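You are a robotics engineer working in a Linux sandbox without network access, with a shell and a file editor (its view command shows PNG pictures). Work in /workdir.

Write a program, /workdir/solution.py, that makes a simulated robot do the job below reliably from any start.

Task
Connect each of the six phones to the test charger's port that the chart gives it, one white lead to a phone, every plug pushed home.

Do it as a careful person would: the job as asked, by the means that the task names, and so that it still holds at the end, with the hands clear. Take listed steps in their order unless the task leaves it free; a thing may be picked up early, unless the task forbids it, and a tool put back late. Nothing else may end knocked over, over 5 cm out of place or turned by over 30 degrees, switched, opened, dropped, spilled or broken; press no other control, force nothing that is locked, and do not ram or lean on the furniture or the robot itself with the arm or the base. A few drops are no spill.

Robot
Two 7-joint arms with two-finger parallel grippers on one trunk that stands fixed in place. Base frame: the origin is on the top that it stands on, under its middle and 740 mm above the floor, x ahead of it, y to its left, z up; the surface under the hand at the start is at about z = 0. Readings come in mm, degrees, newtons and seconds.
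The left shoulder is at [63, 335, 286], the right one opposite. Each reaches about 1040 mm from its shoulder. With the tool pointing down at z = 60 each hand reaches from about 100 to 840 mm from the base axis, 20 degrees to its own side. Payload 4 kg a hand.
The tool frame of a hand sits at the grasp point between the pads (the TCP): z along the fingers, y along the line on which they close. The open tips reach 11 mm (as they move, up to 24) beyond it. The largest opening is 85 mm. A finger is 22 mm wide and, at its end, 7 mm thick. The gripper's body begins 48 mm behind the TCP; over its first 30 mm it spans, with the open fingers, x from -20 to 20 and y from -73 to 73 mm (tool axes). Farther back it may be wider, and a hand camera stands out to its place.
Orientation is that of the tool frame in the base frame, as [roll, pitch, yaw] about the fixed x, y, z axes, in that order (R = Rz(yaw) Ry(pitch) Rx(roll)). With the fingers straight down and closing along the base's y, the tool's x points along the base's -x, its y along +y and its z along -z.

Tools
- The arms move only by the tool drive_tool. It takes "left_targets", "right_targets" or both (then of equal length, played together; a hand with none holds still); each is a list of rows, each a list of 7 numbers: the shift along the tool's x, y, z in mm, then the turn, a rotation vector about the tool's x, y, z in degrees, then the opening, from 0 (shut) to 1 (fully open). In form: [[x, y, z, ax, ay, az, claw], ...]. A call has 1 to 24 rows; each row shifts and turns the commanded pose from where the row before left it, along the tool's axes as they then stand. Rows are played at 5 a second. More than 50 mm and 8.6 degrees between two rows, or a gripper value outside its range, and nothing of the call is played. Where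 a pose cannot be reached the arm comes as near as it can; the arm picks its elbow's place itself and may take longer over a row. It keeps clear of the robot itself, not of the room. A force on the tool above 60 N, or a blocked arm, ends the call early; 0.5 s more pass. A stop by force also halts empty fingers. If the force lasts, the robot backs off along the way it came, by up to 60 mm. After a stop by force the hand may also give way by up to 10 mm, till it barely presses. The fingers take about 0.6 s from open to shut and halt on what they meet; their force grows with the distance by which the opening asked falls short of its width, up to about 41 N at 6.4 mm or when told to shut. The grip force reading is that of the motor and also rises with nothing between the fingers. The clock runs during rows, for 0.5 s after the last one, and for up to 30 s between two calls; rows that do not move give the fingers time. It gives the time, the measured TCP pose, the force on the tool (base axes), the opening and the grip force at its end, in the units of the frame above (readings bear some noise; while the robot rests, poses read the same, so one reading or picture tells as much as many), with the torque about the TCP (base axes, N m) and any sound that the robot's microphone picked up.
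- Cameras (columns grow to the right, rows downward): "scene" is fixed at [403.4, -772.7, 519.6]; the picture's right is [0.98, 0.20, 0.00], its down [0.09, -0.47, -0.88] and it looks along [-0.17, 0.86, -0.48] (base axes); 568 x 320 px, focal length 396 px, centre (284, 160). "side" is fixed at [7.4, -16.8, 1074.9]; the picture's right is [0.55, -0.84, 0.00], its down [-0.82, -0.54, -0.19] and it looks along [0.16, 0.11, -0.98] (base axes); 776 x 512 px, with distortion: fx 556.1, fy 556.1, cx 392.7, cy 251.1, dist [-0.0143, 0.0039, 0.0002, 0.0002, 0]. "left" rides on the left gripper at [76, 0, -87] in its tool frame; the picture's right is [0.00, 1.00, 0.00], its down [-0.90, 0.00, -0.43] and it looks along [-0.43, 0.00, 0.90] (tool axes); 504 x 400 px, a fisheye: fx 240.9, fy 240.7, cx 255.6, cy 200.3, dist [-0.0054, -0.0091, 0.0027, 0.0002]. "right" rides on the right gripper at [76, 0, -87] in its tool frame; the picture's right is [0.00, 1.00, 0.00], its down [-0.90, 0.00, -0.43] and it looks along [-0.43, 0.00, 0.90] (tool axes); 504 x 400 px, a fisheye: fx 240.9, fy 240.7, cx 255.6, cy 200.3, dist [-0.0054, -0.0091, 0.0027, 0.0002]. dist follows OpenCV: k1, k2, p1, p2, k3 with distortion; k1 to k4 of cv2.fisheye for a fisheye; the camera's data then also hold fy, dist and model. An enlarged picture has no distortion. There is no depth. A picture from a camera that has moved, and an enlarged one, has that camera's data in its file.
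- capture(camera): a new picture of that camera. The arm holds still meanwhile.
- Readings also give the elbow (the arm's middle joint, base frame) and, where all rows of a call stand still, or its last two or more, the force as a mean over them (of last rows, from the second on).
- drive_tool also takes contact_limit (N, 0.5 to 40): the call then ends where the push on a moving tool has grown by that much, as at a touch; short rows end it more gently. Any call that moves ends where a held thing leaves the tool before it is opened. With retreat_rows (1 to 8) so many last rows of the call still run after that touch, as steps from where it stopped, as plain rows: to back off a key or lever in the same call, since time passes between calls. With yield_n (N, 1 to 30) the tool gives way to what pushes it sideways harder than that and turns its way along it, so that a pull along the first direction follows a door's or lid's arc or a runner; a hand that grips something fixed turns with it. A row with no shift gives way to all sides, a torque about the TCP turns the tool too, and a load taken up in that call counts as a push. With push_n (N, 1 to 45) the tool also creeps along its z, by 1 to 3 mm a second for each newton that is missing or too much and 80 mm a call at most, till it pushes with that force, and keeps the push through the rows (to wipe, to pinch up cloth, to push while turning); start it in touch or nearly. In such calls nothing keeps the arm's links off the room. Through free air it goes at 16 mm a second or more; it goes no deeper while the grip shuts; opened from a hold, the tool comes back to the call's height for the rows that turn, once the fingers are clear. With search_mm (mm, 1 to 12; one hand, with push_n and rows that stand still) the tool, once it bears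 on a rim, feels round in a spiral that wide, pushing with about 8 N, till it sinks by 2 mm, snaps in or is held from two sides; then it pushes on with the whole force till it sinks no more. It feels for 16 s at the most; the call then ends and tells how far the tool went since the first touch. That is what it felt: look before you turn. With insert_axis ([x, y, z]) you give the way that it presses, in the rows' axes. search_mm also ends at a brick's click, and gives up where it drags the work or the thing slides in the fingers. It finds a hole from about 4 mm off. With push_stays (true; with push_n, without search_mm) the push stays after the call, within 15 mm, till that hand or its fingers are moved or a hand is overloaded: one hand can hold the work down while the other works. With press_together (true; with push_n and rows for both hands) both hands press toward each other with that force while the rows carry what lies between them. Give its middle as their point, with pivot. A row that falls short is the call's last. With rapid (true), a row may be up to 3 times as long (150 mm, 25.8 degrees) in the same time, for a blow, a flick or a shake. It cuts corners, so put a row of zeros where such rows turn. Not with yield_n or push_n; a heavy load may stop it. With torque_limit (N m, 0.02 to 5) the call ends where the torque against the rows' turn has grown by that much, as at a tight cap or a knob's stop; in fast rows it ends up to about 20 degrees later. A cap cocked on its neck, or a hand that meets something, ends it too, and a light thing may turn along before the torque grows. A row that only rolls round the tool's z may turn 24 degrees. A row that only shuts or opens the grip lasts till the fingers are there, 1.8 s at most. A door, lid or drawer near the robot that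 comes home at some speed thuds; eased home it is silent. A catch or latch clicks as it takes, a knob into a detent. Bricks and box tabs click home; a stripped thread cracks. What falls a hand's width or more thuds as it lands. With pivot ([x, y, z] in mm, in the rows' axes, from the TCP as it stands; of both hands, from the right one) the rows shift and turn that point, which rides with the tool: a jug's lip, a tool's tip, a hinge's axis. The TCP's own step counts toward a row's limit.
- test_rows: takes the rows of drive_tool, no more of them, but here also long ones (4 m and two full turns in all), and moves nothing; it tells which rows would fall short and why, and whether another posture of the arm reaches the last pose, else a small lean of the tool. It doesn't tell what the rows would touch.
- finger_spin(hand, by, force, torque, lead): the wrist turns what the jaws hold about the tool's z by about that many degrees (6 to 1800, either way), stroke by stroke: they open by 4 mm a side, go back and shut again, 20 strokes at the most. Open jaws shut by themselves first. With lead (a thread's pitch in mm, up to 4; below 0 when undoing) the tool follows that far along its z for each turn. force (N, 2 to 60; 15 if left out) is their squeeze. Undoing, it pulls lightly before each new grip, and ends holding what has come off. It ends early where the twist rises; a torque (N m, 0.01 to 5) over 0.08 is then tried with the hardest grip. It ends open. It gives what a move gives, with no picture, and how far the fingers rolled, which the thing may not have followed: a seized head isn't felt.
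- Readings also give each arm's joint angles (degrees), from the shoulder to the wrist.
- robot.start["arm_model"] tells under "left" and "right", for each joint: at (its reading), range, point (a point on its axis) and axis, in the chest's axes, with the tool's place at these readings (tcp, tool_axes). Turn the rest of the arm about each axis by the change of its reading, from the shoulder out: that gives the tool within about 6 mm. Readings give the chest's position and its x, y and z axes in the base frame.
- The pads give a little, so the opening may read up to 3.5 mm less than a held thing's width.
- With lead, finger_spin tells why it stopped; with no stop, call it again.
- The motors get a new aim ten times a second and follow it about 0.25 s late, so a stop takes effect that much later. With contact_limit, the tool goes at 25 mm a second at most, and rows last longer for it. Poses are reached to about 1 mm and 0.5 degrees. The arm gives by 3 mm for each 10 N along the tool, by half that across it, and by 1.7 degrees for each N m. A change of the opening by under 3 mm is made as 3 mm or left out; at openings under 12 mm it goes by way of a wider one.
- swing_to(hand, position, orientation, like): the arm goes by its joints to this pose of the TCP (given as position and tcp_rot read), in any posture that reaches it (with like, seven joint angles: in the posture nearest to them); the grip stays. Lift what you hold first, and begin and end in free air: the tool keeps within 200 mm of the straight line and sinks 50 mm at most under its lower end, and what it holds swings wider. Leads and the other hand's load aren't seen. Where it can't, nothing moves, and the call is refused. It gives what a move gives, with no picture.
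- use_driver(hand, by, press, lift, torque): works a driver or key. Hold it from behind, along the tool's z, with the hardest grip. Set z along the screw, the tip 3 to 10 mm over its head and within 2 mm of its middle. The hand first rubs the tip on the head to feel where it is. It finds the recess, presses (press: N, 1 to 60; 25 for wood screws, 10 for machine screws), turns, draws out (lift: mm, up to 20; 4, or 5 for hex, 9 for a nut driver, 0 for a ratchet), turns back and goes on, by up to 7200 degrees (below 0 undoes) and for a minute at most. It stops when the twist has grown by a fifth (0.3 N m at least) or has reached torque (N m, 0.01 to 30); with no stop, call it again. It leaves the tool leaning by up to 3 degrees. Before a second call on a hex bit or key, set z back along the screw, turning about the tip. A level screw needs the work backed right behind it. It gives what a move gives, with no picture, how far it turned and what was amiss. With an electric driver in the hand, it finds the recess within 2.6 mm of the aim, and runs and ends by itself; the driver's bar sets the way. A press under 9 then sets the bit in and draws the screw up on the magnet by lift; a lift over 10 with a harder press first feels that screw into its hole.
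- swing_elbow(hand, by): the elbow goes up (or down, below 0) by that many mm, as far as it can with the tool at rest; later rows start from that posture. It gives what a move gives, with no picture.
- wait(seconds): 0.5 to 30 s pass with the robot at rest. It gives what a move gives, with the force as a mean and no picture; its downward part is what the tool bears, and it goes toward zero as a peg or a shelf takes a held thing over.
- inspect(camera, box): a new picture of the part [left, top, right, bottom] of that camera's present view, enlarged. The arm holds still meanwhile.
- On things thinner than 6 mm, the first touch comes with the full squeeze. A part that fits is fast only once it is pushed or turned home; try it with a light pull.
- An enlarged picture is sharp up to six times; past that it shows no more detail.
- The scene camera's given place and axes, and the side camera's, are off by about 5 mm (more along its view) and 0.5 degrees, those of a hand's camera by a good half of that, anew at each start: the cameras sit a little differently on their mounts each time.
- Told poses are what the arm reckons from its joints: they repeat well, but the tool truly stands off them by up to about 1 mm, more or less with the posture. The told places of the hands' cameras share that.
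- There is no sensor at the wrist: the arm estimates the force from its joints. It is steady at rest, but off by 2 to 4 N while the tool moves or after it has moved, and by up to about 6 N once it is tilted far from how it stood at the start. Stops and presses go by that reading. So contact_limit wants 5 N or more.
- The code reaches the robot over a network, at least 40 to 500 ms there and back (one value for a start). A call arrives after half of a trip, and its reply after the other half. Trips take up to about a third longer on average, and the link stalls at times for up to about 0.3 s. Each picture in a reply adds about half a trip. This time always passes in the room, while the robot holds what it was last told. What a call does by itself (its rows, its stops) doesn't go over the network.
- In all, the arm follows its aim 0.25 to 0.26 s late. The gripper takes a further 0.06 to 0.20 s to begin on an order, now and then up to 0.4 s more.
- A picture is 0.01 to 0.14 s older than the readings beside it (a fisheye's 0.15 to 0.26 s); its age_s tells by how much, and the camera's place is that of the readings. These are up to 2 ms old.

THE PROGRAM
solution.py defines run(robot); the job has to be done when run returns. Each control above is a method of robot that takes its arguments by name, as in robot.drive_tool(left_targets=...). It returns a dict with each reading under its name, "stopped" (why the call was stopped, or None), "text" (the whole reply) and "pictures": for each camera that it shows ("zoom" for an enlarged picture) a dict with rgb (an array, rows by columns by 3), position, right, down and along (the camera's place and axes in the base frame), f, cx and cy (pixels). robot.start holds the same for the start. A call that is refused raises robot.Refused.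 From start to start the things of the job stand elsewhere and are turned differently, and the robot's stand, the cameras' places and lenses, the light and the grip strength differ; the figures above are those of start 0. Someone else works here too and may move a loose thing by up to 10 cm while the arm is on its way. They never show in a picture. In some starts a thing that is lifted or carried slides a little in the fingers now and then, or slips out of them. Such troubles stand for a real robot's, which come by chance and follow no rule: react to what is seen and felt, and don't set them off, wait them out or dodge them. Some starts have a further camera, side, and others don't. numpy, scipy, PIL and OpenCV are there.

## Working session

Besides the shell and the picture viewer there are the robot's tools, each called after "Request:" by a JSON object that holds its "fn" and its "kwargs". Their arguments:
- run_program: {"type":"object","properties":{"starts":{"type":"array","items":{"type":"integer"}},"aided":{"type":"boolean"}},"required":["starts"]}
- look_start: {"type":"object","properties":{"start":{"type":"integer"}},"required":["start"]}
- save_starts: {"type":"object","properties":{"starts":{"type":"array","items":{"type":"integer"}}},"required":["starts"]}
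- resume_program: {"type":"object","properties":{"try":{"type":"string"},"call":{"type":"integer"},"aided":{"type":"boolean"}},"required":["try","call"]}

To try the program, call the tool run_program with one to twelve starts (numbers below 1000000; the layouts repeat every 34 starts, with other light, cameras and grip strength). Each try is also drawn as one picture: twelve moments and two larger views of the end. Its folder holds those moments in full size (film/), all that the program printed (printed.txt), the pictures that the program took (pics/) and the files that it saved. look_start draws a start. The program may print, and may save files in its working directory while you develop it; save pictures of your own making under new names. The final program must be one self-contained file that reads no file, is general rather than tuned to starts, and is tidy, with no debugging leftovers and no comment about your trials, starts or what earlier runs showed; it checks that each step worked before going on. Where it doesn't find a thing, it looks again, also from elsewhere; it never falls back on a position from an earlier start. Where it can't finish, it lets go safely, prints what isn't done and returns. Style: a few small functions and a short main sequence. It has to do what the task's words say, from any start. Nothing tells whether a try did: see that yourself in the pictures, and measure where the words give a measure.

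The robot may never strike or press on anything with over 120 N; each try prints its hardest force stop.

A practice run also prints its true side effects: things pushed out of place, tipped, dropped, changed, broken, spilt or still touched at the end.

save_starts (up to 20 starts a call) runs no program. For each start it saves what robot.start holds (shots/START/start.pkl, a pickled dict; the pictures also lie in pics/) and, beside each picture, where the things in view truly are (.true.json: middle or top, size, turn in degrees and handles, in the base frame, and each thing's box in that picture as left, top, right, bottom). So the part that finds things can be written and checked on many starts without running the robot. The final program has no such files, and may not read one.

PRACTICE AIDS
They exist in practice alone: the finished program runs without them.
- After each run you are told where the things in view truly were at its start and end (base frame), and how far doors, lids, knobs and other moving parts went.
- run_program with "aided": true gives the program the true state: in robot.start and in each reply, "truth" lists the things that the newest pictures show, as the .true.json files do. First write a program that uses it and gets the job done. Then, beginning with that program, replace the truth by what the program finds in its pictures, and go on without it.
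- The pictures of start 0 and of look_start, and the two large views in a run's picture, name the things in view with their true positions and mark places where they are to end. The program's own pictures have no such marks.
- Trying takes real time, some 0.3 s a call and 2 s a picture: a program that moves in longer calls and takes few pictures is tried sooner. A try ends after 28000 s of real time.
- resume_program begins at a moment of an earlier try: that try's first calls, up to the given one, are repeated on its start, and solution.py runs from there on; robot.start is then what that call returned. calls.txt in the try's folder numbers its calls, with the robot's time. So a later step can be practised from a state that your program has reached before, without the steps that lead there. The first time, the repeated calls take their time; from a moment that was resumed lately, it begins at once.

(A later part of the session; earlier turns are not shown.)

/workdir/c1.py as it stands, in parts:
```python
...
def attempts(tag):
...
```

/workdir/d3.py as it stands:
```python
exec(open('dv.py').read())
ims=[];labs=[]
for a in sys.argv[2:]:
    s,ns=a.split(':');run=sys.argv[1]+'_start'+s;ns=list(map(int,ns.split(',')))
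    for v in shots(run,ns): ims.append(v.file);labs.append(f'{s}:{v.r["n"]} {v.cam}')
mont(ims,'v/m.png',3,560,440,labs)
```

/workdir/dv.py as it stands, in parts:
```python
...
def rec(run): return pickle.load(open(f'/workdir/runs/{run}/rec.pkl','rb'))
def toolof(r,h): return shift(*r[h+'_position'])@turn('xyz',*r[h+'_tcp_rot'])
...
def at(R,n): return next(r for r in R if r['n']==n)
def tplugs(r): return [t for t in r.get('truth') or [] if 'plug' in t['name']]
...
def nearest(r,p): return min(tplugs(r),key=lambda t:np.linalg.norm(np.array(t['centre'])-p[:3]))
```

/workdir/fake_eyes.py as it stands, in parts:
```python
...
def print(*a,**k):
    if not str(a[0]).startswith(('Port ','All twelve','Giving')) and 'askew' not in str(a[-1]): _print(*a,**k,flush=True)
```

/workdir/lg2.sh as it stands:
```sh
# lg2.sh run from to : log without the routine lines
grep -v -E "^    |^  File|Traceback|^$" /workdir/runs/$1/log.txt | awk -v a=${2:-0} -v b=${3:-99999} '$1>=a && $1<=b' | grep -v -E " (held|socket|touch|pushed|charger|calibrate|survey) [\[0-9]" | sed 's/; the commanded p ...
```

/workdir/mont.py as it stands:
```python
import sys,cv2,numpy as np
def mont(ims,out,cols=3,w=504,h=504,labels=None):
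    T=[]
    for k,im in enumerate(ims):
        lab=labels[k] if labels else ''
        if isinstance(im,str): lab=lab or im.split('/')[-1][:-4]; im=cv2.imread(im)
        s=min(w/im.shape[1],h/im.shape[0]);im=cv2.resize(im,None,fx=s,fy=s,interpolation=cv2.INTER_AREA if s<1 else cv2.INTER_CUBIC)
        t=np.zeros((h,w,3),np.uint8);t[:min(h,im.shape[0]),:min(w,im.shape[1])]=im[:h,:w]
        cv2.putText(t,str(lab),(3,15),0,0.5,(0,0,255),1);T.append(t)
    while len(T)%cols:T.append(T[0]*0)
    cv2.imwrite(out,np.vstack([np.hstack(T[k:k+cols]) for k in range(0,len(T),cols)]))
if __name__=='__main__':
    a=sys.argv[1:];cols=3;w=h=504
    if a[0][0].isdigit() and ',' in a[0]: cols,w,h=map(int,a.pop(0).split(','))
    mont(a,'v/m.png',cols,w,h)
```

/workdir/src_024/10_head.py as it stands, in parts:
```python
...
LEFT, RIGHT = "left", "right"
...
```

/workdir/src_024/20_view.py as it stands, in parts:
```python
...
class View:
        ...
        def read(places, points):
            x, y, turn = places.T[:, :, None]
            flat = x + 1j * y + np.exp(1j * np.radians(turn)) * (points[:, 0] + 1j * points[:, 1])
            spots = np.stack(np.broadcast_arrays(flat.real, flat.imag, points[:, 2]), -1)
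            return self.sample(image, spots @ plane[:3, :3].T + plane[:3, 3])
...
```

View /workdir/v/m.png

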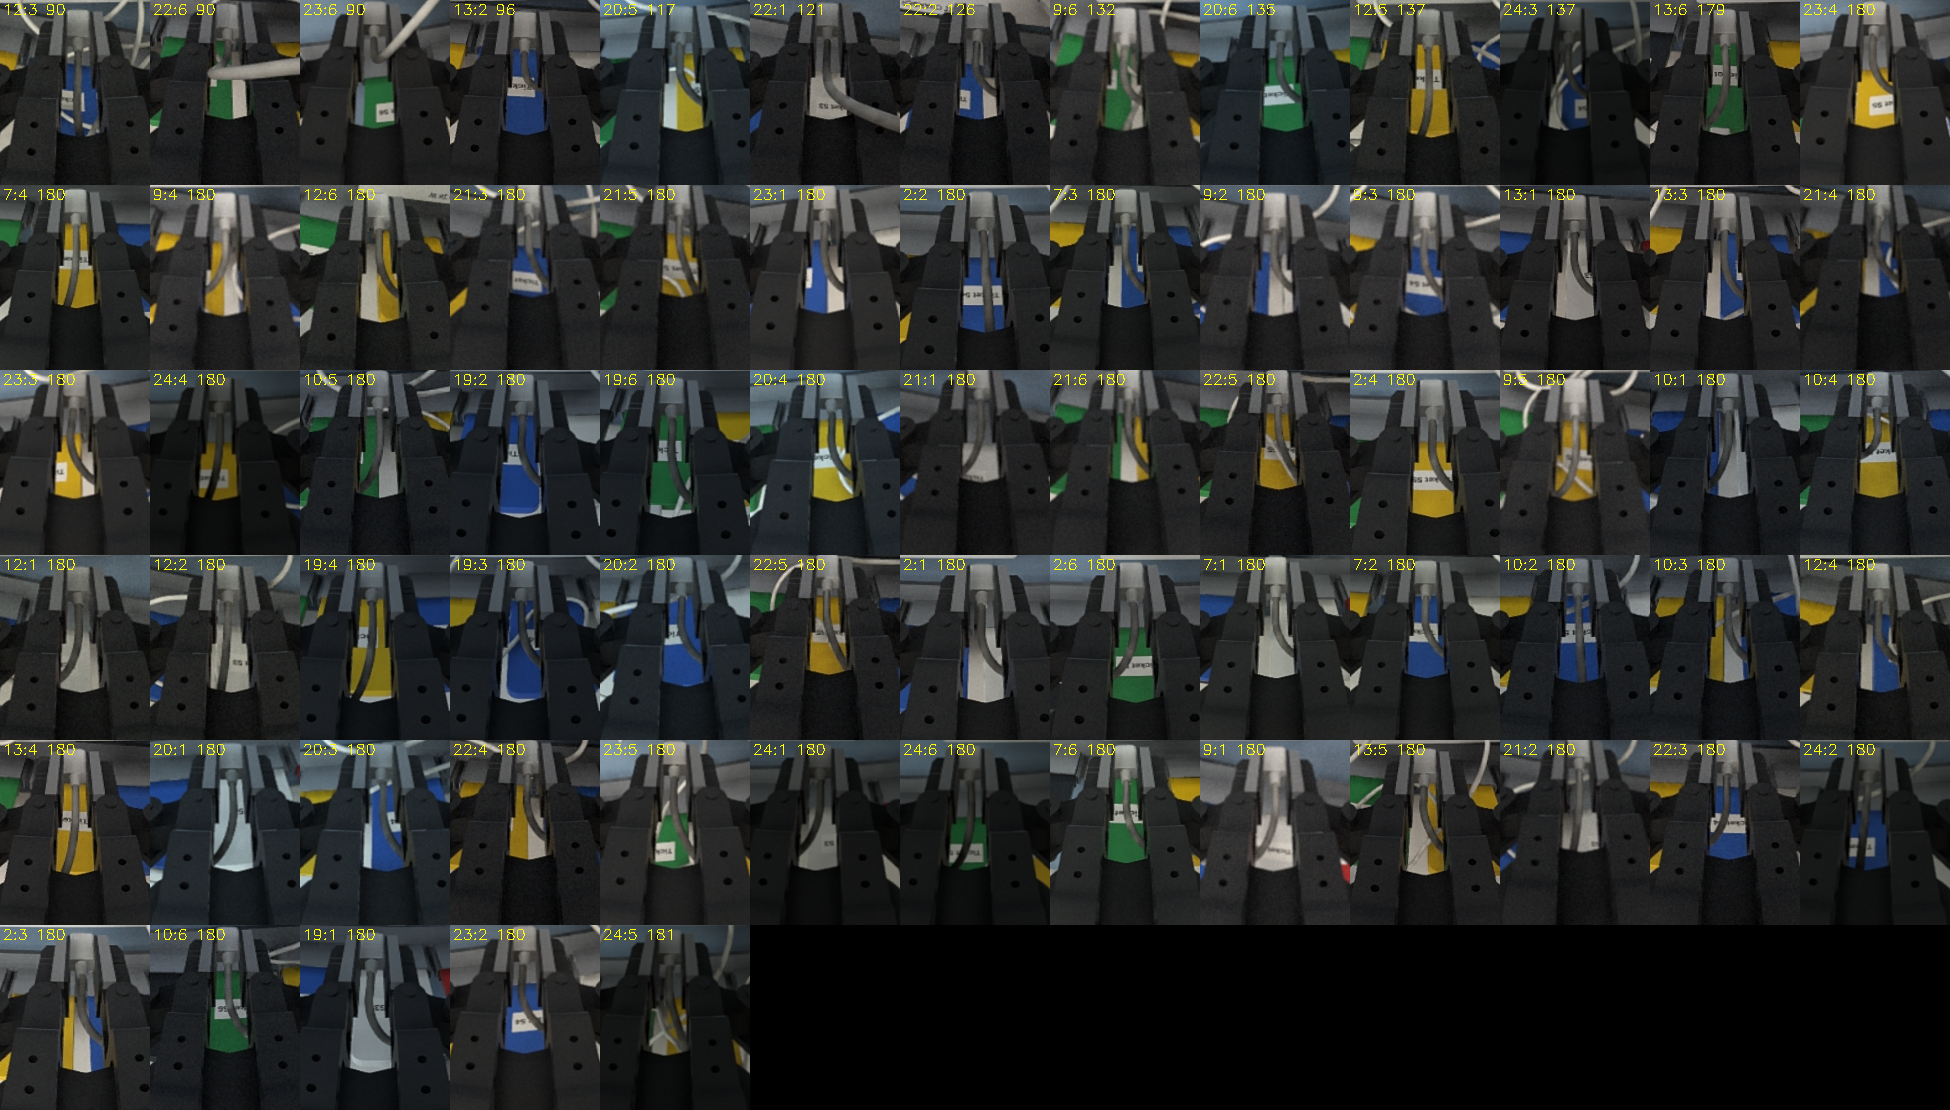

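```bash
cd /workdir && cat > f5.py <<'E'
exec(open('dv.py').read())
rows=[]
for run in sorted(sum((glob.glob(f'runs/{t}_start*') for t in sys.argv[1:]),[])):
    L=[l.strip() for l in open(run+'/log.txt')];R=rec(run[5:])
    for i,l in enumerate(L):
        if 'hanging at' in l and i+1<len(L) and 'closed right' in L[i+1]:
            o=[float(x) for x in l.split('[')[1].split(']')[0].split()];op=float(L[i+1].split('[')[1][:-1]);n=int(l.split()[0])
            r=at(R,n-1);p=toolof(r,RIGHT)@[0,0,70,1];t=nearest(r,p) if tplugs(r) else None
            tt=(t['turn']%180-90) if t and np.linalg.norm(np.array(t['centre'])-p[:3])<60 else np.nan
            rows.append((o[5],op,tt,float(l.split()[-1]),o[3],o[4]))
rows=np.array(sorted(rows))
print(len(rows));print(' '.join(f'{r[0]:.0f}/{r[2]:.0f}:{r[1]:.0f}' for r in rows))
E
python3 f5.py 024 021
```

```text
Traceback (most recent call last):
  File "/workdir/f5.py", line 9, in <module>
    tt=(t['turn']%180-90) if t and np.linalg.norm(np.array(t['centre'])-p[:3])<60 else np.nan
        ~^^^^^^^^
KeyError: 'turn'
```

```bash
cd /workdir && python3 - <<'E'
exec(open('dv.py').read())
R=rec('024_start9');print([t for t in R[60].get('truth',[])][:3] or [r for r in R if r.get('truth')][5]['truth'][:3])
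E
sed -i "s/tt=(t\['turn'\]%180-90)/tt=(t.get('turn',np.nan)%180-90)/" f5.py;python3 f5.py 024 021
```

```text
[{'name': 'white charging lead', 'centre': [272.0, 160.0, 2.0], 'corners': [[211.0, 166.0, 2.0], [259.0, 79.0, 4.0], [336.0, 178.0, 2.0], [302.0, 213.0, 2.0]], 'top_z': 4.0}, {'name': 'charging lead plug', 'centre': [213.0, 81.0, 4.0], 'size': [13.0, 8.0, 38.0], 'yaw': -25.0, 'tilt': 90, 'foot_top_z': [0.0, 8.0]}, {'name': 'charging lead plug', 'centre': [251.0, 63.0, 4.0], 'size': [13.0, 8.0, 38.0], 'yaw': -25.0, 'tilt': 90, 'foot_top_z': [0.0, 8.0]}]
133
-90/nan:13 -78/nan:13 -76/nan:14 -67/nan:8 -67/nan:15 -36/nan:8 -36/nan:8 -36/nan:8 -29/nan:8 -28/nan:8 -21/nan:8 -19/nan:8 -15/nan:8 -14/nan:8 -14/nan:8 -13/nan:8 -13/nan:8 -12/nan:8 -12/nan:8 -10/nan:8 -9/nan:8 -9/nan:8 -6/nan:8 -6/nan:8 -5/nan:8 -5/nan:8 -4/nan:8 -4/nan:8 -4/nan:8 -4/nan:8 -3/nan:8 -3/nan:8 -3/nan:8 -3/nan:8 -2/nan:8 -2/nan:8 -2/nan:8 -1/nan:8 -1/nan:8 -1/nan:8 0/nan:8 0/nan:8 2/nan:8 3/nan:8 4/nan:8 4/nan:8 5/nan:8 5/nan:8 5/nan:8 5/nan:8 6/nan:8 6/nan:8 6/nan:8 6/nan:8 7/nan:8 7/nan:8 8/nan:8 8/nan:8 10/nan:8 11/nan:8 11/nan:8 11/nan:8 11/nan:8 11/nan:8 11/nan:8 12/nan:8 13/nan:8 14/nan:8 15/nan:8 15/nan:8 16/nan:8 16/nan:8 17/nan:8 17/nan:8 18/nan:8 18/nan:8 18/nan:8 18/nan:8 18/nan:8 19/nan:8 19/nan:8 20/nan:8 20/nan:8 20/nan:8 21/nan:8 22/nan:8 22/nan:8 22/nan:8 22/nan:8 23/nan:8 24/nan:8 25/nan:8 25/nan:8 26/nan:8 27/nan:8 27/nan:8 27/nan:8 28/nan:8 30/nan:8 30/nan:8 30/nan:8 31/nan:8 32/nan:8 32/nan:8 33/nan:8 33/nan:8 35/nan:8 37/nan:8 38/nan:8 38/nan:8 38/nan:8 39/nan:8 40/nan:8 41/nan:8 41/nan:8 42/nan:8 43/nan:14 43/nan:14 44/nan:14 45/nan:14 46/nan:14 46/nan:15 47/nan:15 50/nan:14 54/nan:15 57/nan:15 58/nan:15 64/nan:15 68/nan:15 71/nan:15 80/nan:13 82/nan:0 82/nan:14
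```

```bash
cd /workdir; sh lg2.sh 024_start13 426 530 170; grep -E "plugs " runs/024_start13/log.txt | cut -c1-200 | sed -n 4,6p; python3 d3.py 024 13:426,432,437,439,448,586
```

```text
426 910 --- 5 take_lead
439 955 plugs 3 ([358.0 372.0 40.0])
443 979 ! swing_to stopped (left hand): the force on the tool passed its limit at 66 N (the readings are from after the stop)
443 979 TROUBLE 5 take_lead stopped (left hand): the force on the tool passed its limit at 66 N (the readings are from after the stop)
445 982 --- 5 take_lead
465 1047 plugs 5 ([355.0 371.0 40.0])
469 1060 pick [355.0 370.6 40.4] ([356.0 368.1 40.0]) (250 left -12 0 0 0) [36.8 30.9 0.00]
472 1068 closed left [13.1]
473 1073 --- 5 pass_back
480 1092 held by left [-0.62 0.00 1.6 -0.59 4.6 0.00] 0.46
482 1096 closed right [7.6]
484 1098 --- 5 pass_first_plug
489 1116 held by right [7.6] [-0.23 0.50 -4.9 -0.84 -3.9 90.0] 0.60
492 1121 closed left [13.1]
494 1124 --- 5 catch_second_plug
502 1142 hanging at [4.9 -6.0 -1.47 1.19 -1.8 17.9] 0.82
504 1146 closed right [7.6]
505 1147 --- 5 plug_phone
509 1153 TROUBLE 5 plug_phone the plug sits askew in the fingers
510 1154 --- 5 pass_back
521 1183 held by left [0.07 0.35 5.9 -1.6 -11.6 0.00] 0.54
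523 1187 closed right [8.1]
525 1189 --- 5 pass_first_plug
530 1200 held by right [7.6] [0.11 0.03 -1.8 0.31 2.6 90.0] 0.70
276   606 plugs 3 ([242.0 117.0 156.0] [235.0 98.0 -182.0] [355.0 371.0 40.0] [188.0 -22.0 54.0] [222.0 -47.0 53.0])
357   785 plugs 3 ([243.0 117.0 156.0] [236.0 98.0 -183.0] [356.0 371.0 40.0])
439   955 plugs 3 ([358.0 372.0 40.0])
```

View /workdir/v/m.png

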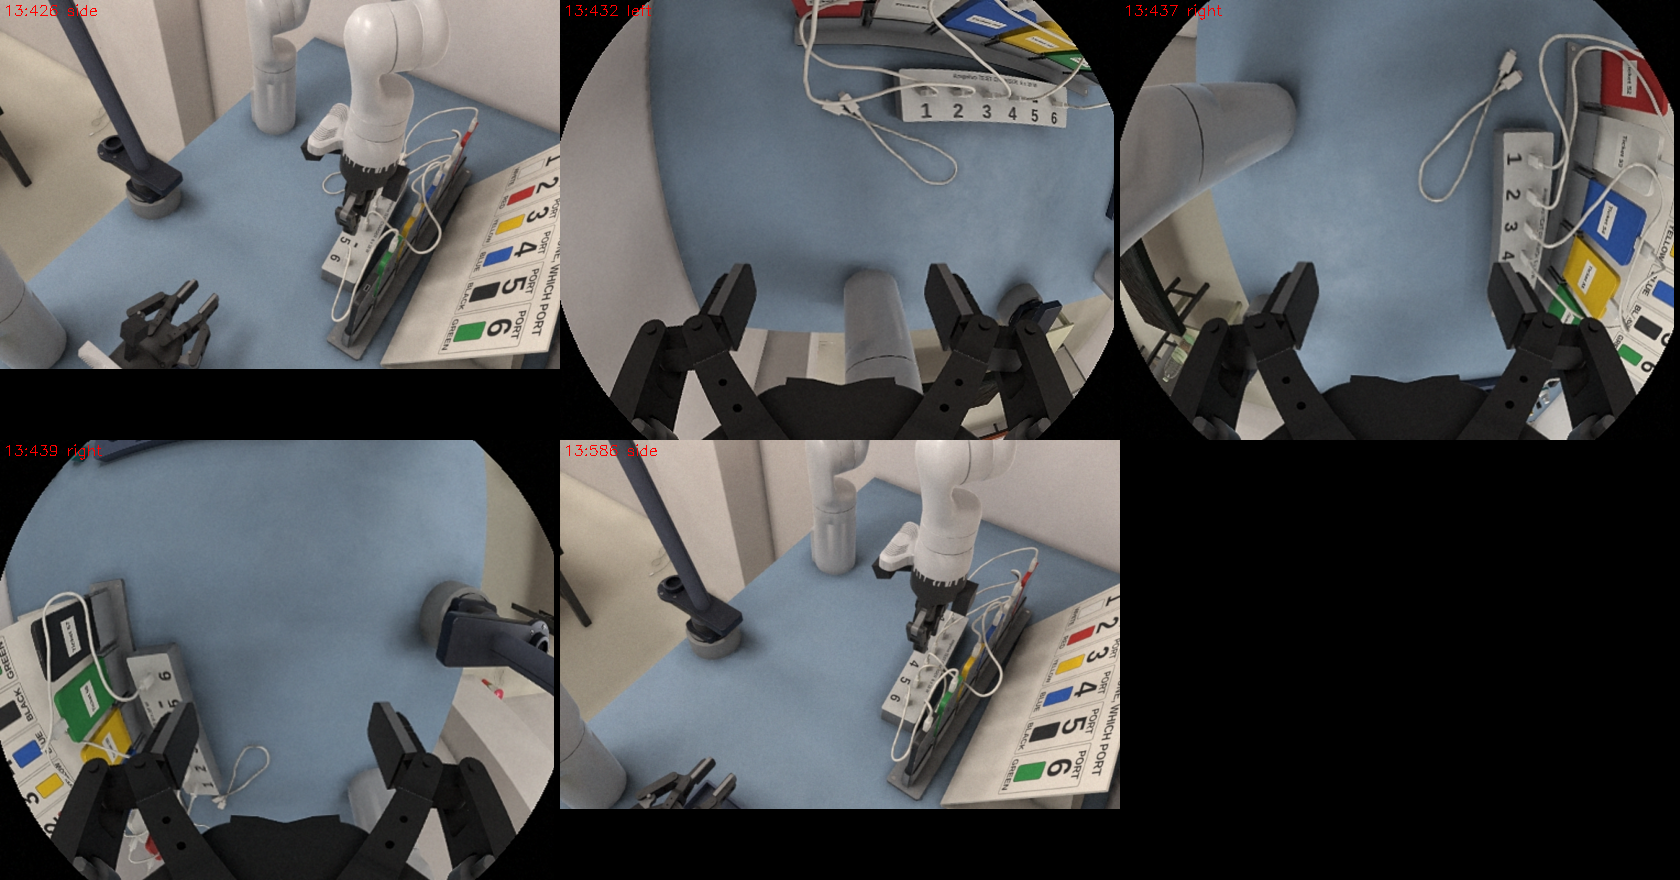

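```bash
cd /workdir; for s in 2 7 9 10 12 13 19 20 21 22 23 24; do awk -v s=$s '/--- . pass_back/{if(!inb){print "== " s; print prev3; print prev2; print prev1}; inb=1} /--- /&&!/pass_back/{inb=0} inb&&!/--- /{print} {prev3=prev2;prev2=prev1;prev1=$0}' runs/024_start$s/log.txt | sed 's/  */ /g' | cut -c1-110; done | grep -v -E " (socket|charger) \[" | head -120
```

```text
== 2
183 429 plugs 3 ([127.0 63.0 -67.0] [188.0 -119.0 92.0] [231.0 -116.0 92.0] [89.0 45.0 -67.0] [128.0 -78.0 121
188 449 pick [127.5 62.6 -66.7] ([127.4 63.2 -65.3]) (250 left -12 180 0 0) [0.00 -0.00 -0.00]
191 455 closed left [12.9]
199 475 held by left [-0.73 0.25 0.40 -0.82 -0.16 0.00] 0.51
201 479 closed right [7.6]
== 2
469 971 pushed 14 [0.86 0.16 -6.4]
470 973 pushed 20 [0.86 0.26 -6.3]
472 974 TROUBLE 6 plug_phone the plug did not go home
485 1004 held by left [2.8 0.50 0.88 0.55 -20.0 0.00] 0.52
487 1009 closed right [7.6]
== 7
108 284 --- 2 pass_first_plug
113 304 held by right [13.1] [-6.3 0.16 5.6 -1.38 -15.8 0.00] 0.57
117 313 closed left [12.8]
126 336 held by left [3.0 -0.05 -3.0 0.69 13.3 0.00] 0.58
128 341 closed right [8.3]
130 345 TROUBLE 2 pass_back the right hand did not get the plug
137 363 held by left [0.63 0.21 0.20 0.51 6.9 0.00] 0.60
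139 368 closed right [8.3]
141 371 TROUBLE 2 pass_back the right hand did not get the plug
148 390 held by left [1.40 -0.17 -1.48 2.0 5.2 0.00] 0.59
150 395 closed right [8.0]
== 7
236 591 --- 4 pass_first_plug
241 604 held by right [12.8] [-7.2 0.38 4.2 -1.23 -15.1 0.00] 0.61
245 612 closed left [13.1]
254 634 held by left [2.2 -0.34 -1.12 1.33 15.0 0.00] 0.59
256 639 closed right [9.1]
258 642 TROUBLE 4 pass_back the right hand did not get the plug
265 661 held by left [2.5 -0.33 -1.24 0.88 15.9 0.00] 0.58
267 666 closed right [9.1]
269 668 TROUBLE 4 pass_back the right hand did not get the plug
276 687 held by left [1.8 -0.44 -1.19 -0.31 15.2 0.00] 0.57
278 692 closed right [8.8]
280 694 TROUBLE 4 pass_back the right hand did not get the plug
== 9
105 292 --- 2 pass_first_plug
110 305 held by right [13.1] [-7.9 0.65 5.6 0.02 1.20 0.00] 0.71
113 311 closed left [13.1]
121 334 held by left [2.6 0.99 -3.8 0.26 0.69 0.00] 0.62
123 340 closed right [8.0]
== 9
368 905 plugs 3 ([208.0 -91.0 73.0] [168.0 -76.0 67.0] [80.0 -139.0 106.0] [124.0 -132.0 108.0])
373 925 pick [80.5 -139.1 106.2] ([80.7 -137.8 105.3]) (250 left -12 0 0 0) [-0.00 0.00 0.00]
376 932 closed left [13.1]
385 966 held by left [-3.0 -0.91 -8.7 2.0 -8.3 0.00] 0.48
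387 971 closed right [7.7]
== 10
275 713 REFUSED swing_to it found no way there; nothing moved [46.3 8.3 -12.0 80.3 1.50 91.7 -152.0] [-12.1 -2
280 736 held by right [13.3] [-6.1 -1.50 -7.6 -2.0 -24.5 0.00] 0.58
283 745 closed left [13.3]
292 770 held by left [5.2 0.23 4.9 -1.44 3.8 0.00] 0.57
294 776 closed right [9.7]
296 779 TROUBLE 4 pass_back the right hand did not get the plug
304 800 held by left [5.3 -0.02 4.3 -0.51 1.5 0.00] 0.56
306 806 closed right [9.4]
308 810 TROUBLE 4 pass_back the right hand did not get the plug
316 832 held by left [4.4 -0.05 1.04 -0.55 3.0 0.00] 0.56
318 838 closed right [9.4]
320 841 TROUBLE 4 pass_back the right hand did not get the plug
== 12
109 294 --- 2 pass_first_plug
114 307 held by right [12.9] [-8.8 -0.28 4.0 1.10 -15.7 0.00] 0.66
117 313 closed left [13.3]
128 339 held by left [2.5 0.60 -2.4 -1.7 13.4 0.00] 0.59
130 344 closed right [8.4]
132 347 TROUBLE 2 pass_back the right hand did not get the plug
139 366 held by left [0.06 -0.19 1.03 -0.80 5.1 0.00] 0.62
141 371 closed right [8.0]
== 12
253 637 held 25.67 1.67 10.33 1.19
255 641 held 26.22 1.31 10.59 1.19
256 642 TROUBLE 4 plug_phone the plug sits askew in the fingers
268 674 held by left [-2.1 0.28 6.5 0.98 -18.3 0.00] 0.55
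270 680 closed right [7.6]
== 12
308 758 --- 4 pass_second_plug
312 769 held by right [7.6] [1.41 0.41 3.2 -2.0 -12.4 90.0] 0.73
315 776 closed left [13.3]
322 783 held by left [3.7 0.39 -2.4 -1.6 -18.6 0.00] 0.59
324 789 closed right [7.6]
== 13
 15 48 plugs 3 ([382.0 440.0 -101.0] [324.0 411.0 -119.0] [415.0 432.0 -102.0] [288.0 431.0 -120.0] [230.0 324
 20 66 pick [324.1 410.6 -118.7] ([321.0 409.3 -118.7]) (250 left -12 0 0 0) [-0.00 -0.00 -0.00]
 23 72 closed left [13.1]
 30 99 held by left [-1.06 -0.05 -1.18 1.9 0.73 0.00] 0.50
 32 103 closed right [7.6]
== 13
465 1047 plugs 5 ([355.0 371.0 40.0])
469 1060 pick [355.0 370.6 40.4] ([356.0 368.1 40.0]) (250 left -12 0 0 0) [36.8 30.9 0.00]
472 1068 closed left [13.1]
480 1092 held by left [-0.62 0.00 1.6 -0.59 4.6 0.00] 0.46
482 1096 closed right [7.6]
== 13
508 1151 held 23.00 5.38 -1.19 1.06
509 1153 TROUBLE 5 plug_phone the plug sits askew in the fingers
521 1183 held by left [0.07 0.35 5.9 -1.6 -11.6 0.00] 0.54
523 1187 closed right [8.1]
== 19
 23 77 --- 1 pass_first_plug
 28 88 held by right [12.8] [-4.4 0.32 5.9 -0.70 1.31 0.00] 0.68
 31 94 closed left [12.8]
 39 115 held by left [3.0 -0.06 -4.3 0.64 -1.8 0.00] 0.65
 41 119 closed right [7.7]
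== 19
294 679 ! swing_to None heard: thud
298 685 held by right [7.7] [-1.47 0.13 5.8 -0.74 -1.05 90.0] 0.69
301 690 closed left [12.8]
309 709 held by left [1.9 -0.53 -2.3 -0.71 -2.4 0.00] 0.63
311 713 closed right [7.7]
== 20
467 1029 plugs 3 ([181.0 -199.0 95.0] [217.0 -195.0 90.0])
472 1049 pick [180.6 -198.8 94.7] ([178.8 -198.7 94.7]) (250 left -12 0 0 0) [-0.00 0.00 0.00]
475 1054 closed left [13.3]
484 1086 held by left [-2.8 0.67 1.6 -0.95 12.2 0.00] 0.42
486 1090 closed right [7.5]
== 22
 15 49 plugs 3 ([371.0 379.0 -72.0] [411.0 392.0 -72.0] [275.0 341.0 -59.0] [239.0 319.0 -59.0] [187.0 351.0 -
```

```bash
cd /workdir; cat c1.py; for s in 2 7 20 21 23 24; do grep -B8 "did not go home" runs/024_start$s/log.txt | grep -E " (held|close|touch|pushed|TROUBLE) " | sed 's/  */ /g; s/TROUBLE //; s/the plug did not go home//' | awk -v s=$s '{ $1="";$2=""; if($3=="held"){h=$0} else if($3=="close"){l=h $0} else if($4 ~ /plug_/){print s, l, $0} else l=l $0}' | sed 's/  */ /g; s/pushed //g'; done
```

```text
exec(open('dv.py').read())
import re,collections
def nums(l): return [float(x) for x in re.findall(r'-?\d+\.?\d*',l)]
def attempts(tag):
    out=[]
    for f in sorted(glob.glob(f'runs/{tag}_start*/log.txt')):
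        run=f.split('/')[1];a=None
        for l in open(f):
            w=l.split()
            if len(w)<3 or not w[0].isdigit(): continue
            n=int(w[0]);rest=' '.join(w[3:])
            if w[2]=='---':
                a=None
                if w[4].startswith('plug_'): a=dict(run=run,n=n,port=int(w[3]),kind=w[4][5],held=[],push=[],ok=False,why='');out.append(a)
            elif a is None: continue
            elif w[2]=='socket': a['socket']=nums(rest);a['look']=n
            elif w[2]=='held': a['held'].append(nums(rest))
            elif w[2]=='touch': a['touch']=nums(rest);a['tn']=n
            elif w[2]=='pushed': a['push'].append(nums(rest));a['pn']=n
            elif 'snap' in l: a['ok']=True
            elif w[2]=='TROUBLE': a['why']=' '.join(w[5:])[-12:]
    return out
if __name__=='__main__':
    A=attempts(sys.argv[1])
    for k in 'pc':
        B=[a for a in A if a['kind']==k and 'touch' in a];ok=[a for a in B if a['ok']]
        print(k,len(ok),'/',len(B),'force',sorted(collections.Counter(a['push'][-1][0] for a in ok).items()))
        for nm,X in(('touch',[a['touch'] for a in ok]),('home',[a['push'][-1][1:] for a in ok]),('held',[a['held'][-1] for a in ok])): print('  ',nm,np.mean(X,0),np.std(X,0))
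    for a in A:
        if not a['ok']: print(a['run'][9:],a['n'],a['kind'],a['port'],a['why'][-6:],'held',*a['held'][-1:],'touch',a.get('touch'),' '.join(f'{p[1]:.1f},{p[2]:.1f},{-p[3]:.1f}' for p in a['push']))
2 held 22.39 1.60 -2.07 1.35 close [0.63 0.42 0.00] 2.80 touch [0.37 0.81 -6.2] 14 [1.06 0.51 -6.0] 20 [0.96 0.31 -6.0] 3 plug_phone
2 held 22.00 1.62 -0.22 1.40 close [0.23 0.01 0.00] 2.61 touch [0.30 0.32 -6.3] 14 [1.30 0.32 -6.4] 20 [0.40 0.22 -6.3] 3 plug_phone
2 held 22.30 2.07 0.59 1.40 close [-0.11 0.28 0.00] 2.67 touch [0.98 0.49 -6.2] 14 [0.58 0.69 -6.2] 20 [0.28 0.49 -5.9] 6 plug_phone
2 held 21.92 2.23 -0.81 1.41 close [0.40 0.40 0.00] 2.89 touch [0.53 0.79 -6.2] 14 [0.63 0.69 -6.2] 20 [0.73 0.39 -6.1] 6 plug_phone
2 held 21.73 2.32 -0.96 1.39 close [0.62 0.42 0.00] 2.82 touch [0.06 0.36 -6.6] 14 [0.86 0.16 -6.4] 20 [0.86 0.26 -6.3] 6 plug_phone
7 held 22.50 1.87 -0.15 1.19 close [0.21 0.02 0.00] 2.90 touch [-0.74 -0.69 -6.4] 14 [-0.63 -0.88 -6.4] 20 [-0.64 -0.58 -6.1] 4 plug_charger
7 held 22.90 1.02 -0.30 1.18 close [-0.13 0.28 0.00] 3.05 touch [0.42 -0.68 -6.5] 14 [0.42 -0.58 -6.5] 20 [0.02 -0.60 -6.3] 6 plug_charger
20 held 21.40 2.56 -1.26 1.30 close [0.10 -0.26 0.00] 2.80 touch [0.60 0.83 -6.2] 14 [1.39 0.03 -6.0] 20 [1.7 0.43 -6.0] 2 plug_phone
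20 held 23.31 1.50 -0.26 1.36 close [0.23 0.16 0.00] 2.57 touch [0.57 0.27 -5.9] 14 [1.27 0.46 -5.8] 20 [0.67 0.67 -5.9] 6 plug_phone
20 held 24.01 0.71 0.44 1.35 close [0.31 0.39 0.00] 1.84 touch [0.57 -0.17 -6.0] 14 [0.77 0.03 -6.0] 20 [-0.03 0.73 -6.1] 5 plug_phone
21 held 22.46 3.12 -1.04 0.73 close [0.47 0.94 0.00] 3.05 touch [0.70 -0.50 -6.5] 14 [0.58 -0.42 -6.5] 20 [0.48 -0.44 -6.4] 1 plug_charger
21 held 23.13 3.57 -0.48 0.79 close [0.37 -0.63 0.00] 3.02 touch [0.10 -0.46 -7.3] 14 [-0.32 -0.44 -7.0] 20 [-0.20 -0.52 -6.9] 2 plug_charger
21 held 23.65 -0.01 1.11 1.34 close [-0.21 -0.21 0.00] 2.53 touch [0.24 1.18 -6.8] 14 [0.34 0.68 -6.3] 20 [0.94 0.47 -6.1] 4 plug_phone
21 held 23.31 0.19 1.11 1.18 close [-0.01 -1.37 0.00] 2.56 touch [-0.13 0.69 -7.2] 14 [1.18 0.58 -7.1] 20 [0.49 0.49 -6.6] 4 plug_phone
21 held 22.77 4.29 1.85 0.98 close [-0.37 0.24 0.00] 3.12 touch [0.33 -0.54 -6.3] 14 [-0.59 -0.53 -6.4] 20 [-0.37 -0.59 -6.3] 3 plug_charger
21 held 23.49 1.71 0.67 1.35 close [-0.16 -0.65 0.00] 2.70 touch [0.64 0.22 -6.7] 14 [0.74 0.22 -6.7] 20 [0.54 0.42 -6.7] 5 plug_phone
21 held 21.90 4.04 1.52 1.00 close [-0.02 0.10 0.00] 3.09 touch [-0.62 -0.83 -6.9] 14 [-0.66 -0.63 -6.7] 20 [-0.44 -0.69 -6.7] 5 plug_charger
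23 held 24.18 1.47 7.96 1.04 close [-0.27 -0.18 0.00] 2.78 touch [-0.76 -0.09 -6.4] 14 [-0.38 0.11 -6.6] 20 [-0.86 0.01 -6.4] 2 plug_phone
24 held 21.70 1.21 -1.63 1.37 close [0.33 0.59 0.00] 2.79 touch [0.88 0.29 -6.6] 14 [1.28 -0.01 -6.5] 20 [1.48 0.49 -6.4] 3 plug_phone
24 held 24.48 1.19 4.89 1.24 close [0.04 0.74 0.00] 2.81 touch [-0.57 0.12 -6.8] 14 [-0.57 0.12 -6.8] 20 [-0.47 0.12 -6.8] 6 plug_phone
```

```bash
cd /workdir && cat > f6.py <<'E'
exec(open('c1.py').read().split("if __name__")[0])
for tag in sys.argv[1:]:
    A=[a for a in attempts(tag) if a['push']]
    print(tag,len(A),sum(a['ok'] for a in A),sorted(collections.Counter((a['kind'],a['push'][-1][0]) for a in A if a['ok']).items()))
    for a in A:
        if len(a['push'])>2: print('  ',a['run'][9:],a['kind'],a['ok'],f"{-a['touch'][2]:.1f}",' '.join(f'{-p[3]:.1f}' for p in a['push']),'|',*a['held'][-1])
E
python3 f6.py 021 024
```

```text
021 137 112 [(('c', 14.0), 21), (('c', 20.0), 23), (('c', 26.0), 11), (('p', 14.0), 14), (('p', 20.0), 29), (('p', 26.0), 14)]
   0 p True 5.9 6.1 3.3 0.2 | 23.68 0.76 1.44 1.29
   0 c True 6.2 6.0 6.0 0.1 | 21.99 0.53 -2.0 0.98
   0 c False 6.3 6.2 6.2 5.9 | 23.38 0.16 -1.67 0.81
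   0 c True 6.2 5.8 4.8 0.7 | 22.71 0.96 3.3 0.96
   0 p False 6.7 7.0 7.0 6.5 | 24.28 0.12 3.04 1.2
   0 p True 5.8 5.5 4.7 0.2 | 23.84 -0.05 2.22 1.18
   0 p True 5.9 5.8 3.6 0.6 | 23.58 0.12 2.52 1.3
   0 c False 6.5 6.4 6.4 6.3 | 22.71 0.75 -0.59 0.81
   0 c False 7.1 7.1 7.1 6.7 | 22.18 1.2 2.22 0.98
   0 c False 6.2 6.2 6.1 6.0 | 21.98 1.16 3.7 1.05
   0 p False 7.1 7.4 7.2 7.0 | 25.08 0.72 0.96 1.4
   0 p False 6.4 6.5 6.6 6.5 | 24.8 0.69 2.41 1.37
   0 p False 6.2 6.2 6.2 6.1 | 24.9 0.58 2.67 1.41
   0 p False 6.7 7.2 7.0 6.9 | 22.39 1.24 0.11 1.4
   0 p False 6.5 6.6 6.6 6.5 | 22.27 1.46 1.41 1.34
   0 p False 7.0 7.1 6.9 7.2 | 22.15 1.71 2.96 1.25
   0 p False 6.4 6.4 6.4 6.3 | 24.08 1.72 0.67 1.38
   0 p False 6.7 6.9 6.9 6.7 | 23.94 1.87 2.63 1.34
   0 c False 6.9 6.9 6.9 6.8 | 22.11 0.54 -1.22 0.81
   0 c False 6.2 6.1 6.1 6.1 | 22.0 0.4 -0.67 0.92
   0 c False 7.0 7.0 7.0 6.8 | 21.4 0.68 0.26 0.89
   11 c False 6.9 6.9 6.8 6.5 | 22.11 -1.18 -0.11 0.89
   11 p True 6.2 4.9 4.4 0.3 | 22.94 1.99 2.93 1.12
   11 c True 6.6 5.6 4.2 0.6 | 22.77 -1.27 -1.3 0.99
   12 c True 5.9 4.8 4.8 0.8 | 21.65 0.07 -2.11 0.99
   13 c True 5.8 5.4 2.3 0.5 | 23.2 0.19 -0.85 1.15
   13 c True 5.6 4.3 3.1 0.5 | 21.5 0.65 -0.89 1.11
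   15 p True 6.5 6.5 6.5 0.8 | 23.07 0.79 2.89 1.33
   15 p False 6.9 7.2 7.2 7.1 | 23.12 0.14 3.33 1.27
   15 p True 6.1 4.0 3.9 0.9 | 23.74 2.27 -2.15 1.34
   18 c True 6.5 6.2 6.2 0.2 | 23.6 0.66 -0.07 1.05
   18 p True 5.7 4.5 4.5 0.7 | 23.85 1.19 3.63 1.2
   18 p False 7.1 7.0 7.0 6.9 | 23.96 -1.47 3.3 1.14
   18 p True 6.6 5.9 4.6 0.5 | 23.78 -1.24 2.33 1.07
   2 p True 6.5 6.4 6.3 0.0 | 24.7 0.84 4.78 1.36
   2 p True 6.0 5.3 4.0 0.6 | 23.4 2.6 -0.93 1.4
   2 c True 6.2 5.8 4.6 0.5 | 21.83 1.34 -1.33 1.08
   2 p False 6.0 5.9 5.9 5.9 | 22.49 1.36 -2.33 1.36
   2 p True 6.0 5.6 4.6 0.5 | 21.82 1.66 -1.04 1.34
   2 c True 6.1 5.3 4.5 0.7 | 22.2 0.9 0.22 1.08
   25 c True 6.0 6.0 5.8 0.5 | 22.3 0.87 -0.41 1.13
   25 p False 6.0 6.2 6.2 6.2 | 21.79 2.5 -0.11 1.37
   3 p True 6.2 5.0 5.0 0.4 | 25.1 0.87 0.26 1.38
   3 p True 6.8 6.5 3.7 0.7 | 23.23 -0.03 3.07 1.33
   7 c True 5.7 5.4 2.2 0.3 | 22.52 0.9 -0.7 1.17
   7 c False 6.7 6.7 6.6 6.5 | 22.4 -0.58 -0.19 1.14
   7 c False 7.1 7.1 7.1 7.0 | 22.01 -0.31 0.74 1.13
   7 c False 6.6 6.6 6.5 5.8 | 23.99 2.39 0.3 1.22
   7 c False 6.8 4.5 4.3 3.0 2.4 -0.9 | 23.15 3.23 7.11 1.24
   9 p True 6.6 6.5 6.5 -1.0 | 24.15 0.33 7.52 1.16
024 158 138 [(('c', 14.0), 18), (('c', 20.0), 35), (('c', 26.0), 16), (('p', 14.0), 16), (('p', 20.0), 43), (('p', 26.0), 10)]
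   10 c True 5.8 5.6 4.1 0.5 | 23.01 0.72 -0.81 1.16
   10 c True 6.0 6.0 3.0 0.8 | 22.62 1.39 -0.7 1.15
   10 c True 5.6 5.3 2.8 0.7 | 23.11 1.53 -0.41 1.19
   10 p True 6.3 5.5 4.9 0.2 | 24.4 -0.89 2.07 1.36
   12 c True 6.2 5.1 2.5 0.7 | 21.57 0.12 -1.78 0.91
   12 c True 5.7 4.2 4.1 0.3 | 22.85 0.05 2.67 1.1
   13 c True 6.0 5.6 4.1 0.4 | 22.13 -0.3 1.48 1.14
   13 c True 6.5 6.4 3.7 0.1 | 22.91 1.17 -0.67 1.06
   19 c True 6.1 5.9 3.2 0.6 | 21.44 2.1 -1.26 1.0
   20 p True 5.5 4.9 3.9 -0.1 | 23.37 3.25 2.81 1.4
   20 c True 5.8 3.9 3.8 0.3 | 21.5 0.6 -0.07 0.84
   21 c True 5.6 4.3 4.0 0.3 | 22.64 3.02 -0.59 0.83
   21 p True 5.9 4.3 2.3 0.1 | 24.5 0.91 0.52 1.23
   21 p True 5.9 4.9 2.8 0.5 | 23.3 0.59 3.11 1.24
   21 p True 6.2 4.9 3.1 0.6 | 23.37 1.73 1.04 1.34
   22 c True 5.4 4.8 2.1 0.2 | 23.31 1.84 -0.26 0.98
   22 p True 6.1 5.7 2.2 0.6 | 24.39 0.04 5.0 1.22
   22 p True 5.9 5.6 4.5 0.3 | 23.88 2.2 4.3 1.26
   23 p True 5.8 5.9 5.5 -0.4 | 25.8 1.62 0.26 1.36
   23 c True 6.7 6.3 4.4 -0.1 | 26.2 0.22 -0.85 1.03
   23 c True 6.2 6.2 1.9 0.5 | 23.18 1.79 -2.07 0.92
   24 p True 6.0 5.4 3.2 0.6 | 21.85 1.13 -1.7 1.37
   7 c True 5.9 5.9 3.1 0.8 | 22.63 2.58 6.07 1.24
   7 c True 5.8 5.5 2.4 0.2 | 22.3 1.99 -0.07 1.19
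   7 p True 5.8 5.4 2.0 -0.2 | 24.52 1.16 1.78 1.3
   9 c True 5.9 5.1 2.4 0.3 | 22.4 0.66 -0.07 1.1
```

```bash
cd /workdir && cat > f7.py <<'E'
exec(open('c1.py').read().split("if __name__")[0])
out=[]
A=[a for a in attempts(sys.argv[1]) if a['push']];RR={}
for a in A:
    R=RR.setdefault(a['run'],{r['n']:r for r in rec(a['run'])}) if a['run'] not in RR else RR[a['run']]
    n=a['tn'];c=next(k for k in range(n,0,-1) if R[k]['name']=='inspect');T=toolof(R[c-1],LEFT);Tt=toolof(R[n-1],LEFT)
    p=T@[0,0,23,1]
    if not tplugs(R[c]): continue
    t=nearest(R[c],p)
    if np.linalg.norm(t['centre']-p[:3])>12: continue
    # true socket: that plug when home, later
    later=[u['centre'] for k in range(n,min(n+250,max(R))) for u in tplugs(R[k]) if np.linalg.norm(np.array(u['centre'])-(Tt@[0,0,32,1])[:3])<6 and round(u['centre'][2]) in(51,159) and k>a['pn']]
    if not later: continue
    S=np.array(later[0],float);e=T[:3,:3].T@(t['centre']+Tt[:3,3]-T[:3,3]-S);g=T[:3,:3].T@(t['centre']-T[:3,3])
    h=a['held'][-1];lean=np.radians(h[2])
    out.append((int(a['run'][9:]),a['kind']=='p',a['ok'],a['push'][-1][0],e[0]+19*lean,e[1],g[0]-h[1],g[1],g[2]-h[0],h[2],t.get('tilt',0),h[1]))
out=np.array(out,float);np.set_printoptions(precision=2)
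print('tip err x,y | held err x,y,depth')
for k in(0,1):
    for ok in(1,0):
        B=out[(out[:,1]==k)&(out[:,2]==ok)];print('cp'[k],ok,len(B),B[:,4:9].mean(0),B[:,4:9].std(0))
print(out[out[:,2]==0][:,[0,1,4,5,6,7,8,9,10,11]])
for s in np.unique(out[:,0]): print(int(s),*[out[(out[:,0]==s)&(out[:,1]==k)][:,4:6].mean(0) for k in(0,1)])
E
python3 f7.py 024
```

```text
tip err x,y | held err x,y,depth
c 1 54 [-0.03  0.3  -1.57  0.05  0.09] [0.67 0.72 0.55 0.47 0.39]
c 0 5 [-0.27 -0.55 -1.93 -0.78  0.1 ] [0.59 0.69 0.42 0.45 0.36]
p 1 58 [-0.13  0.02 -1.43 -0.04  0.19] [0.83 0.62 0.51 0.5  0.47]
p 0 13 [-0.65  0.42 -1.57  0.21  0.19] [0.77 0.49 0.68 0.49 0.39]
[[ 2.    1.    0.08  0.79 -1.4   0.44  0.63 -2.07  2.    1.6 ]
 [ 2.    1.    0.04  0.79 -1.46 -0.26  0.1  -0.22  0.    1.62]
 [ 2.    1.   -1.23 -0.   -2.19  0.6   0.    0.59  0.    2.07]
 [ 2.    1.    0.21 -0.03 -1.69  0.57  0.19 -0.81  1.    2.23]
 [ 2.    1.    0.31  0.57 -1.76  0.48  0.09 -0.96  2.    2.32]
 [20.    1.   -1.76  0.51 -1.24 -0.01  0.23 -1.26  0.    2.56]
 [20.    1.   -1.89  0.9  -1.35  0.04  0.39 -0.26  1.    1.5 ]
 [20.    1.   -0.91  1.13 -1.35  0.81 -0.91  0.44  1.    0.71]
 [21.    0.    0.12 -0.44 -2.2  -1.2   0.16 -1.04  0.    3.12]
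 [21.    0.   -0.23 -1.85 -1.97 -1.41  0.58 -0.48  1.    3.57]
 [21.    1.   -1.68  0.61 -1.12  0.81  0.38  1.11  1.   -0.01]
 [21.    1.   -0.55  0.38 -0.41 -0.21  0.8   1.11  1.    0.19]
 [21.    1.    0.06  0.64 -1.3   0.58  0.11  0.67  1.    1.71]
 [21.    0.   -1.4  -0.32 -2.53 -0.47 -0.03  1.52  1.    4.04]
 [23.    1.   -0.95 -0.13 -3.52 -0.31  0.34  7.96  4.    1.47]
 [24.    1.   -0.24 -0.72 -1.59 -0.86  0.15  4.89  2.    1.19]
 [ 7.    0.    0.24 -0.32 -1.34 -0.6  -0.49 -0.15  1.    1.87]
 [ 7.    0.   -0.07  0.2  -1.63 -0.22  0.3  -0.3   1.    1.02]]
2 [-0.86  0.69] [-0.32  0.34]
7 [-0.14  0.54] [-0.09 -0.66]
9 [-0.41  0.75] [0.37 0.54]
10 [0.27 0.03] [-0.1  -0.02]
12 [-0.16  0.03] [ 1.06 -0.16]
13 [ 0.26 -0.33] [-0.38 -0.29]
19 [0.14 0.95] [-0.71  0.16]
20 [-0.09 -0.01] [-0.71  0.52]
21 [ 0.11 -0.23] [-0.41 -0.22]
22 [0.15 0.03] [-0.15  0.23]
23 [0.21 0.16] [-0.33  0.22]
24 [-0.13  0.77] [-0.44  0.06]
```

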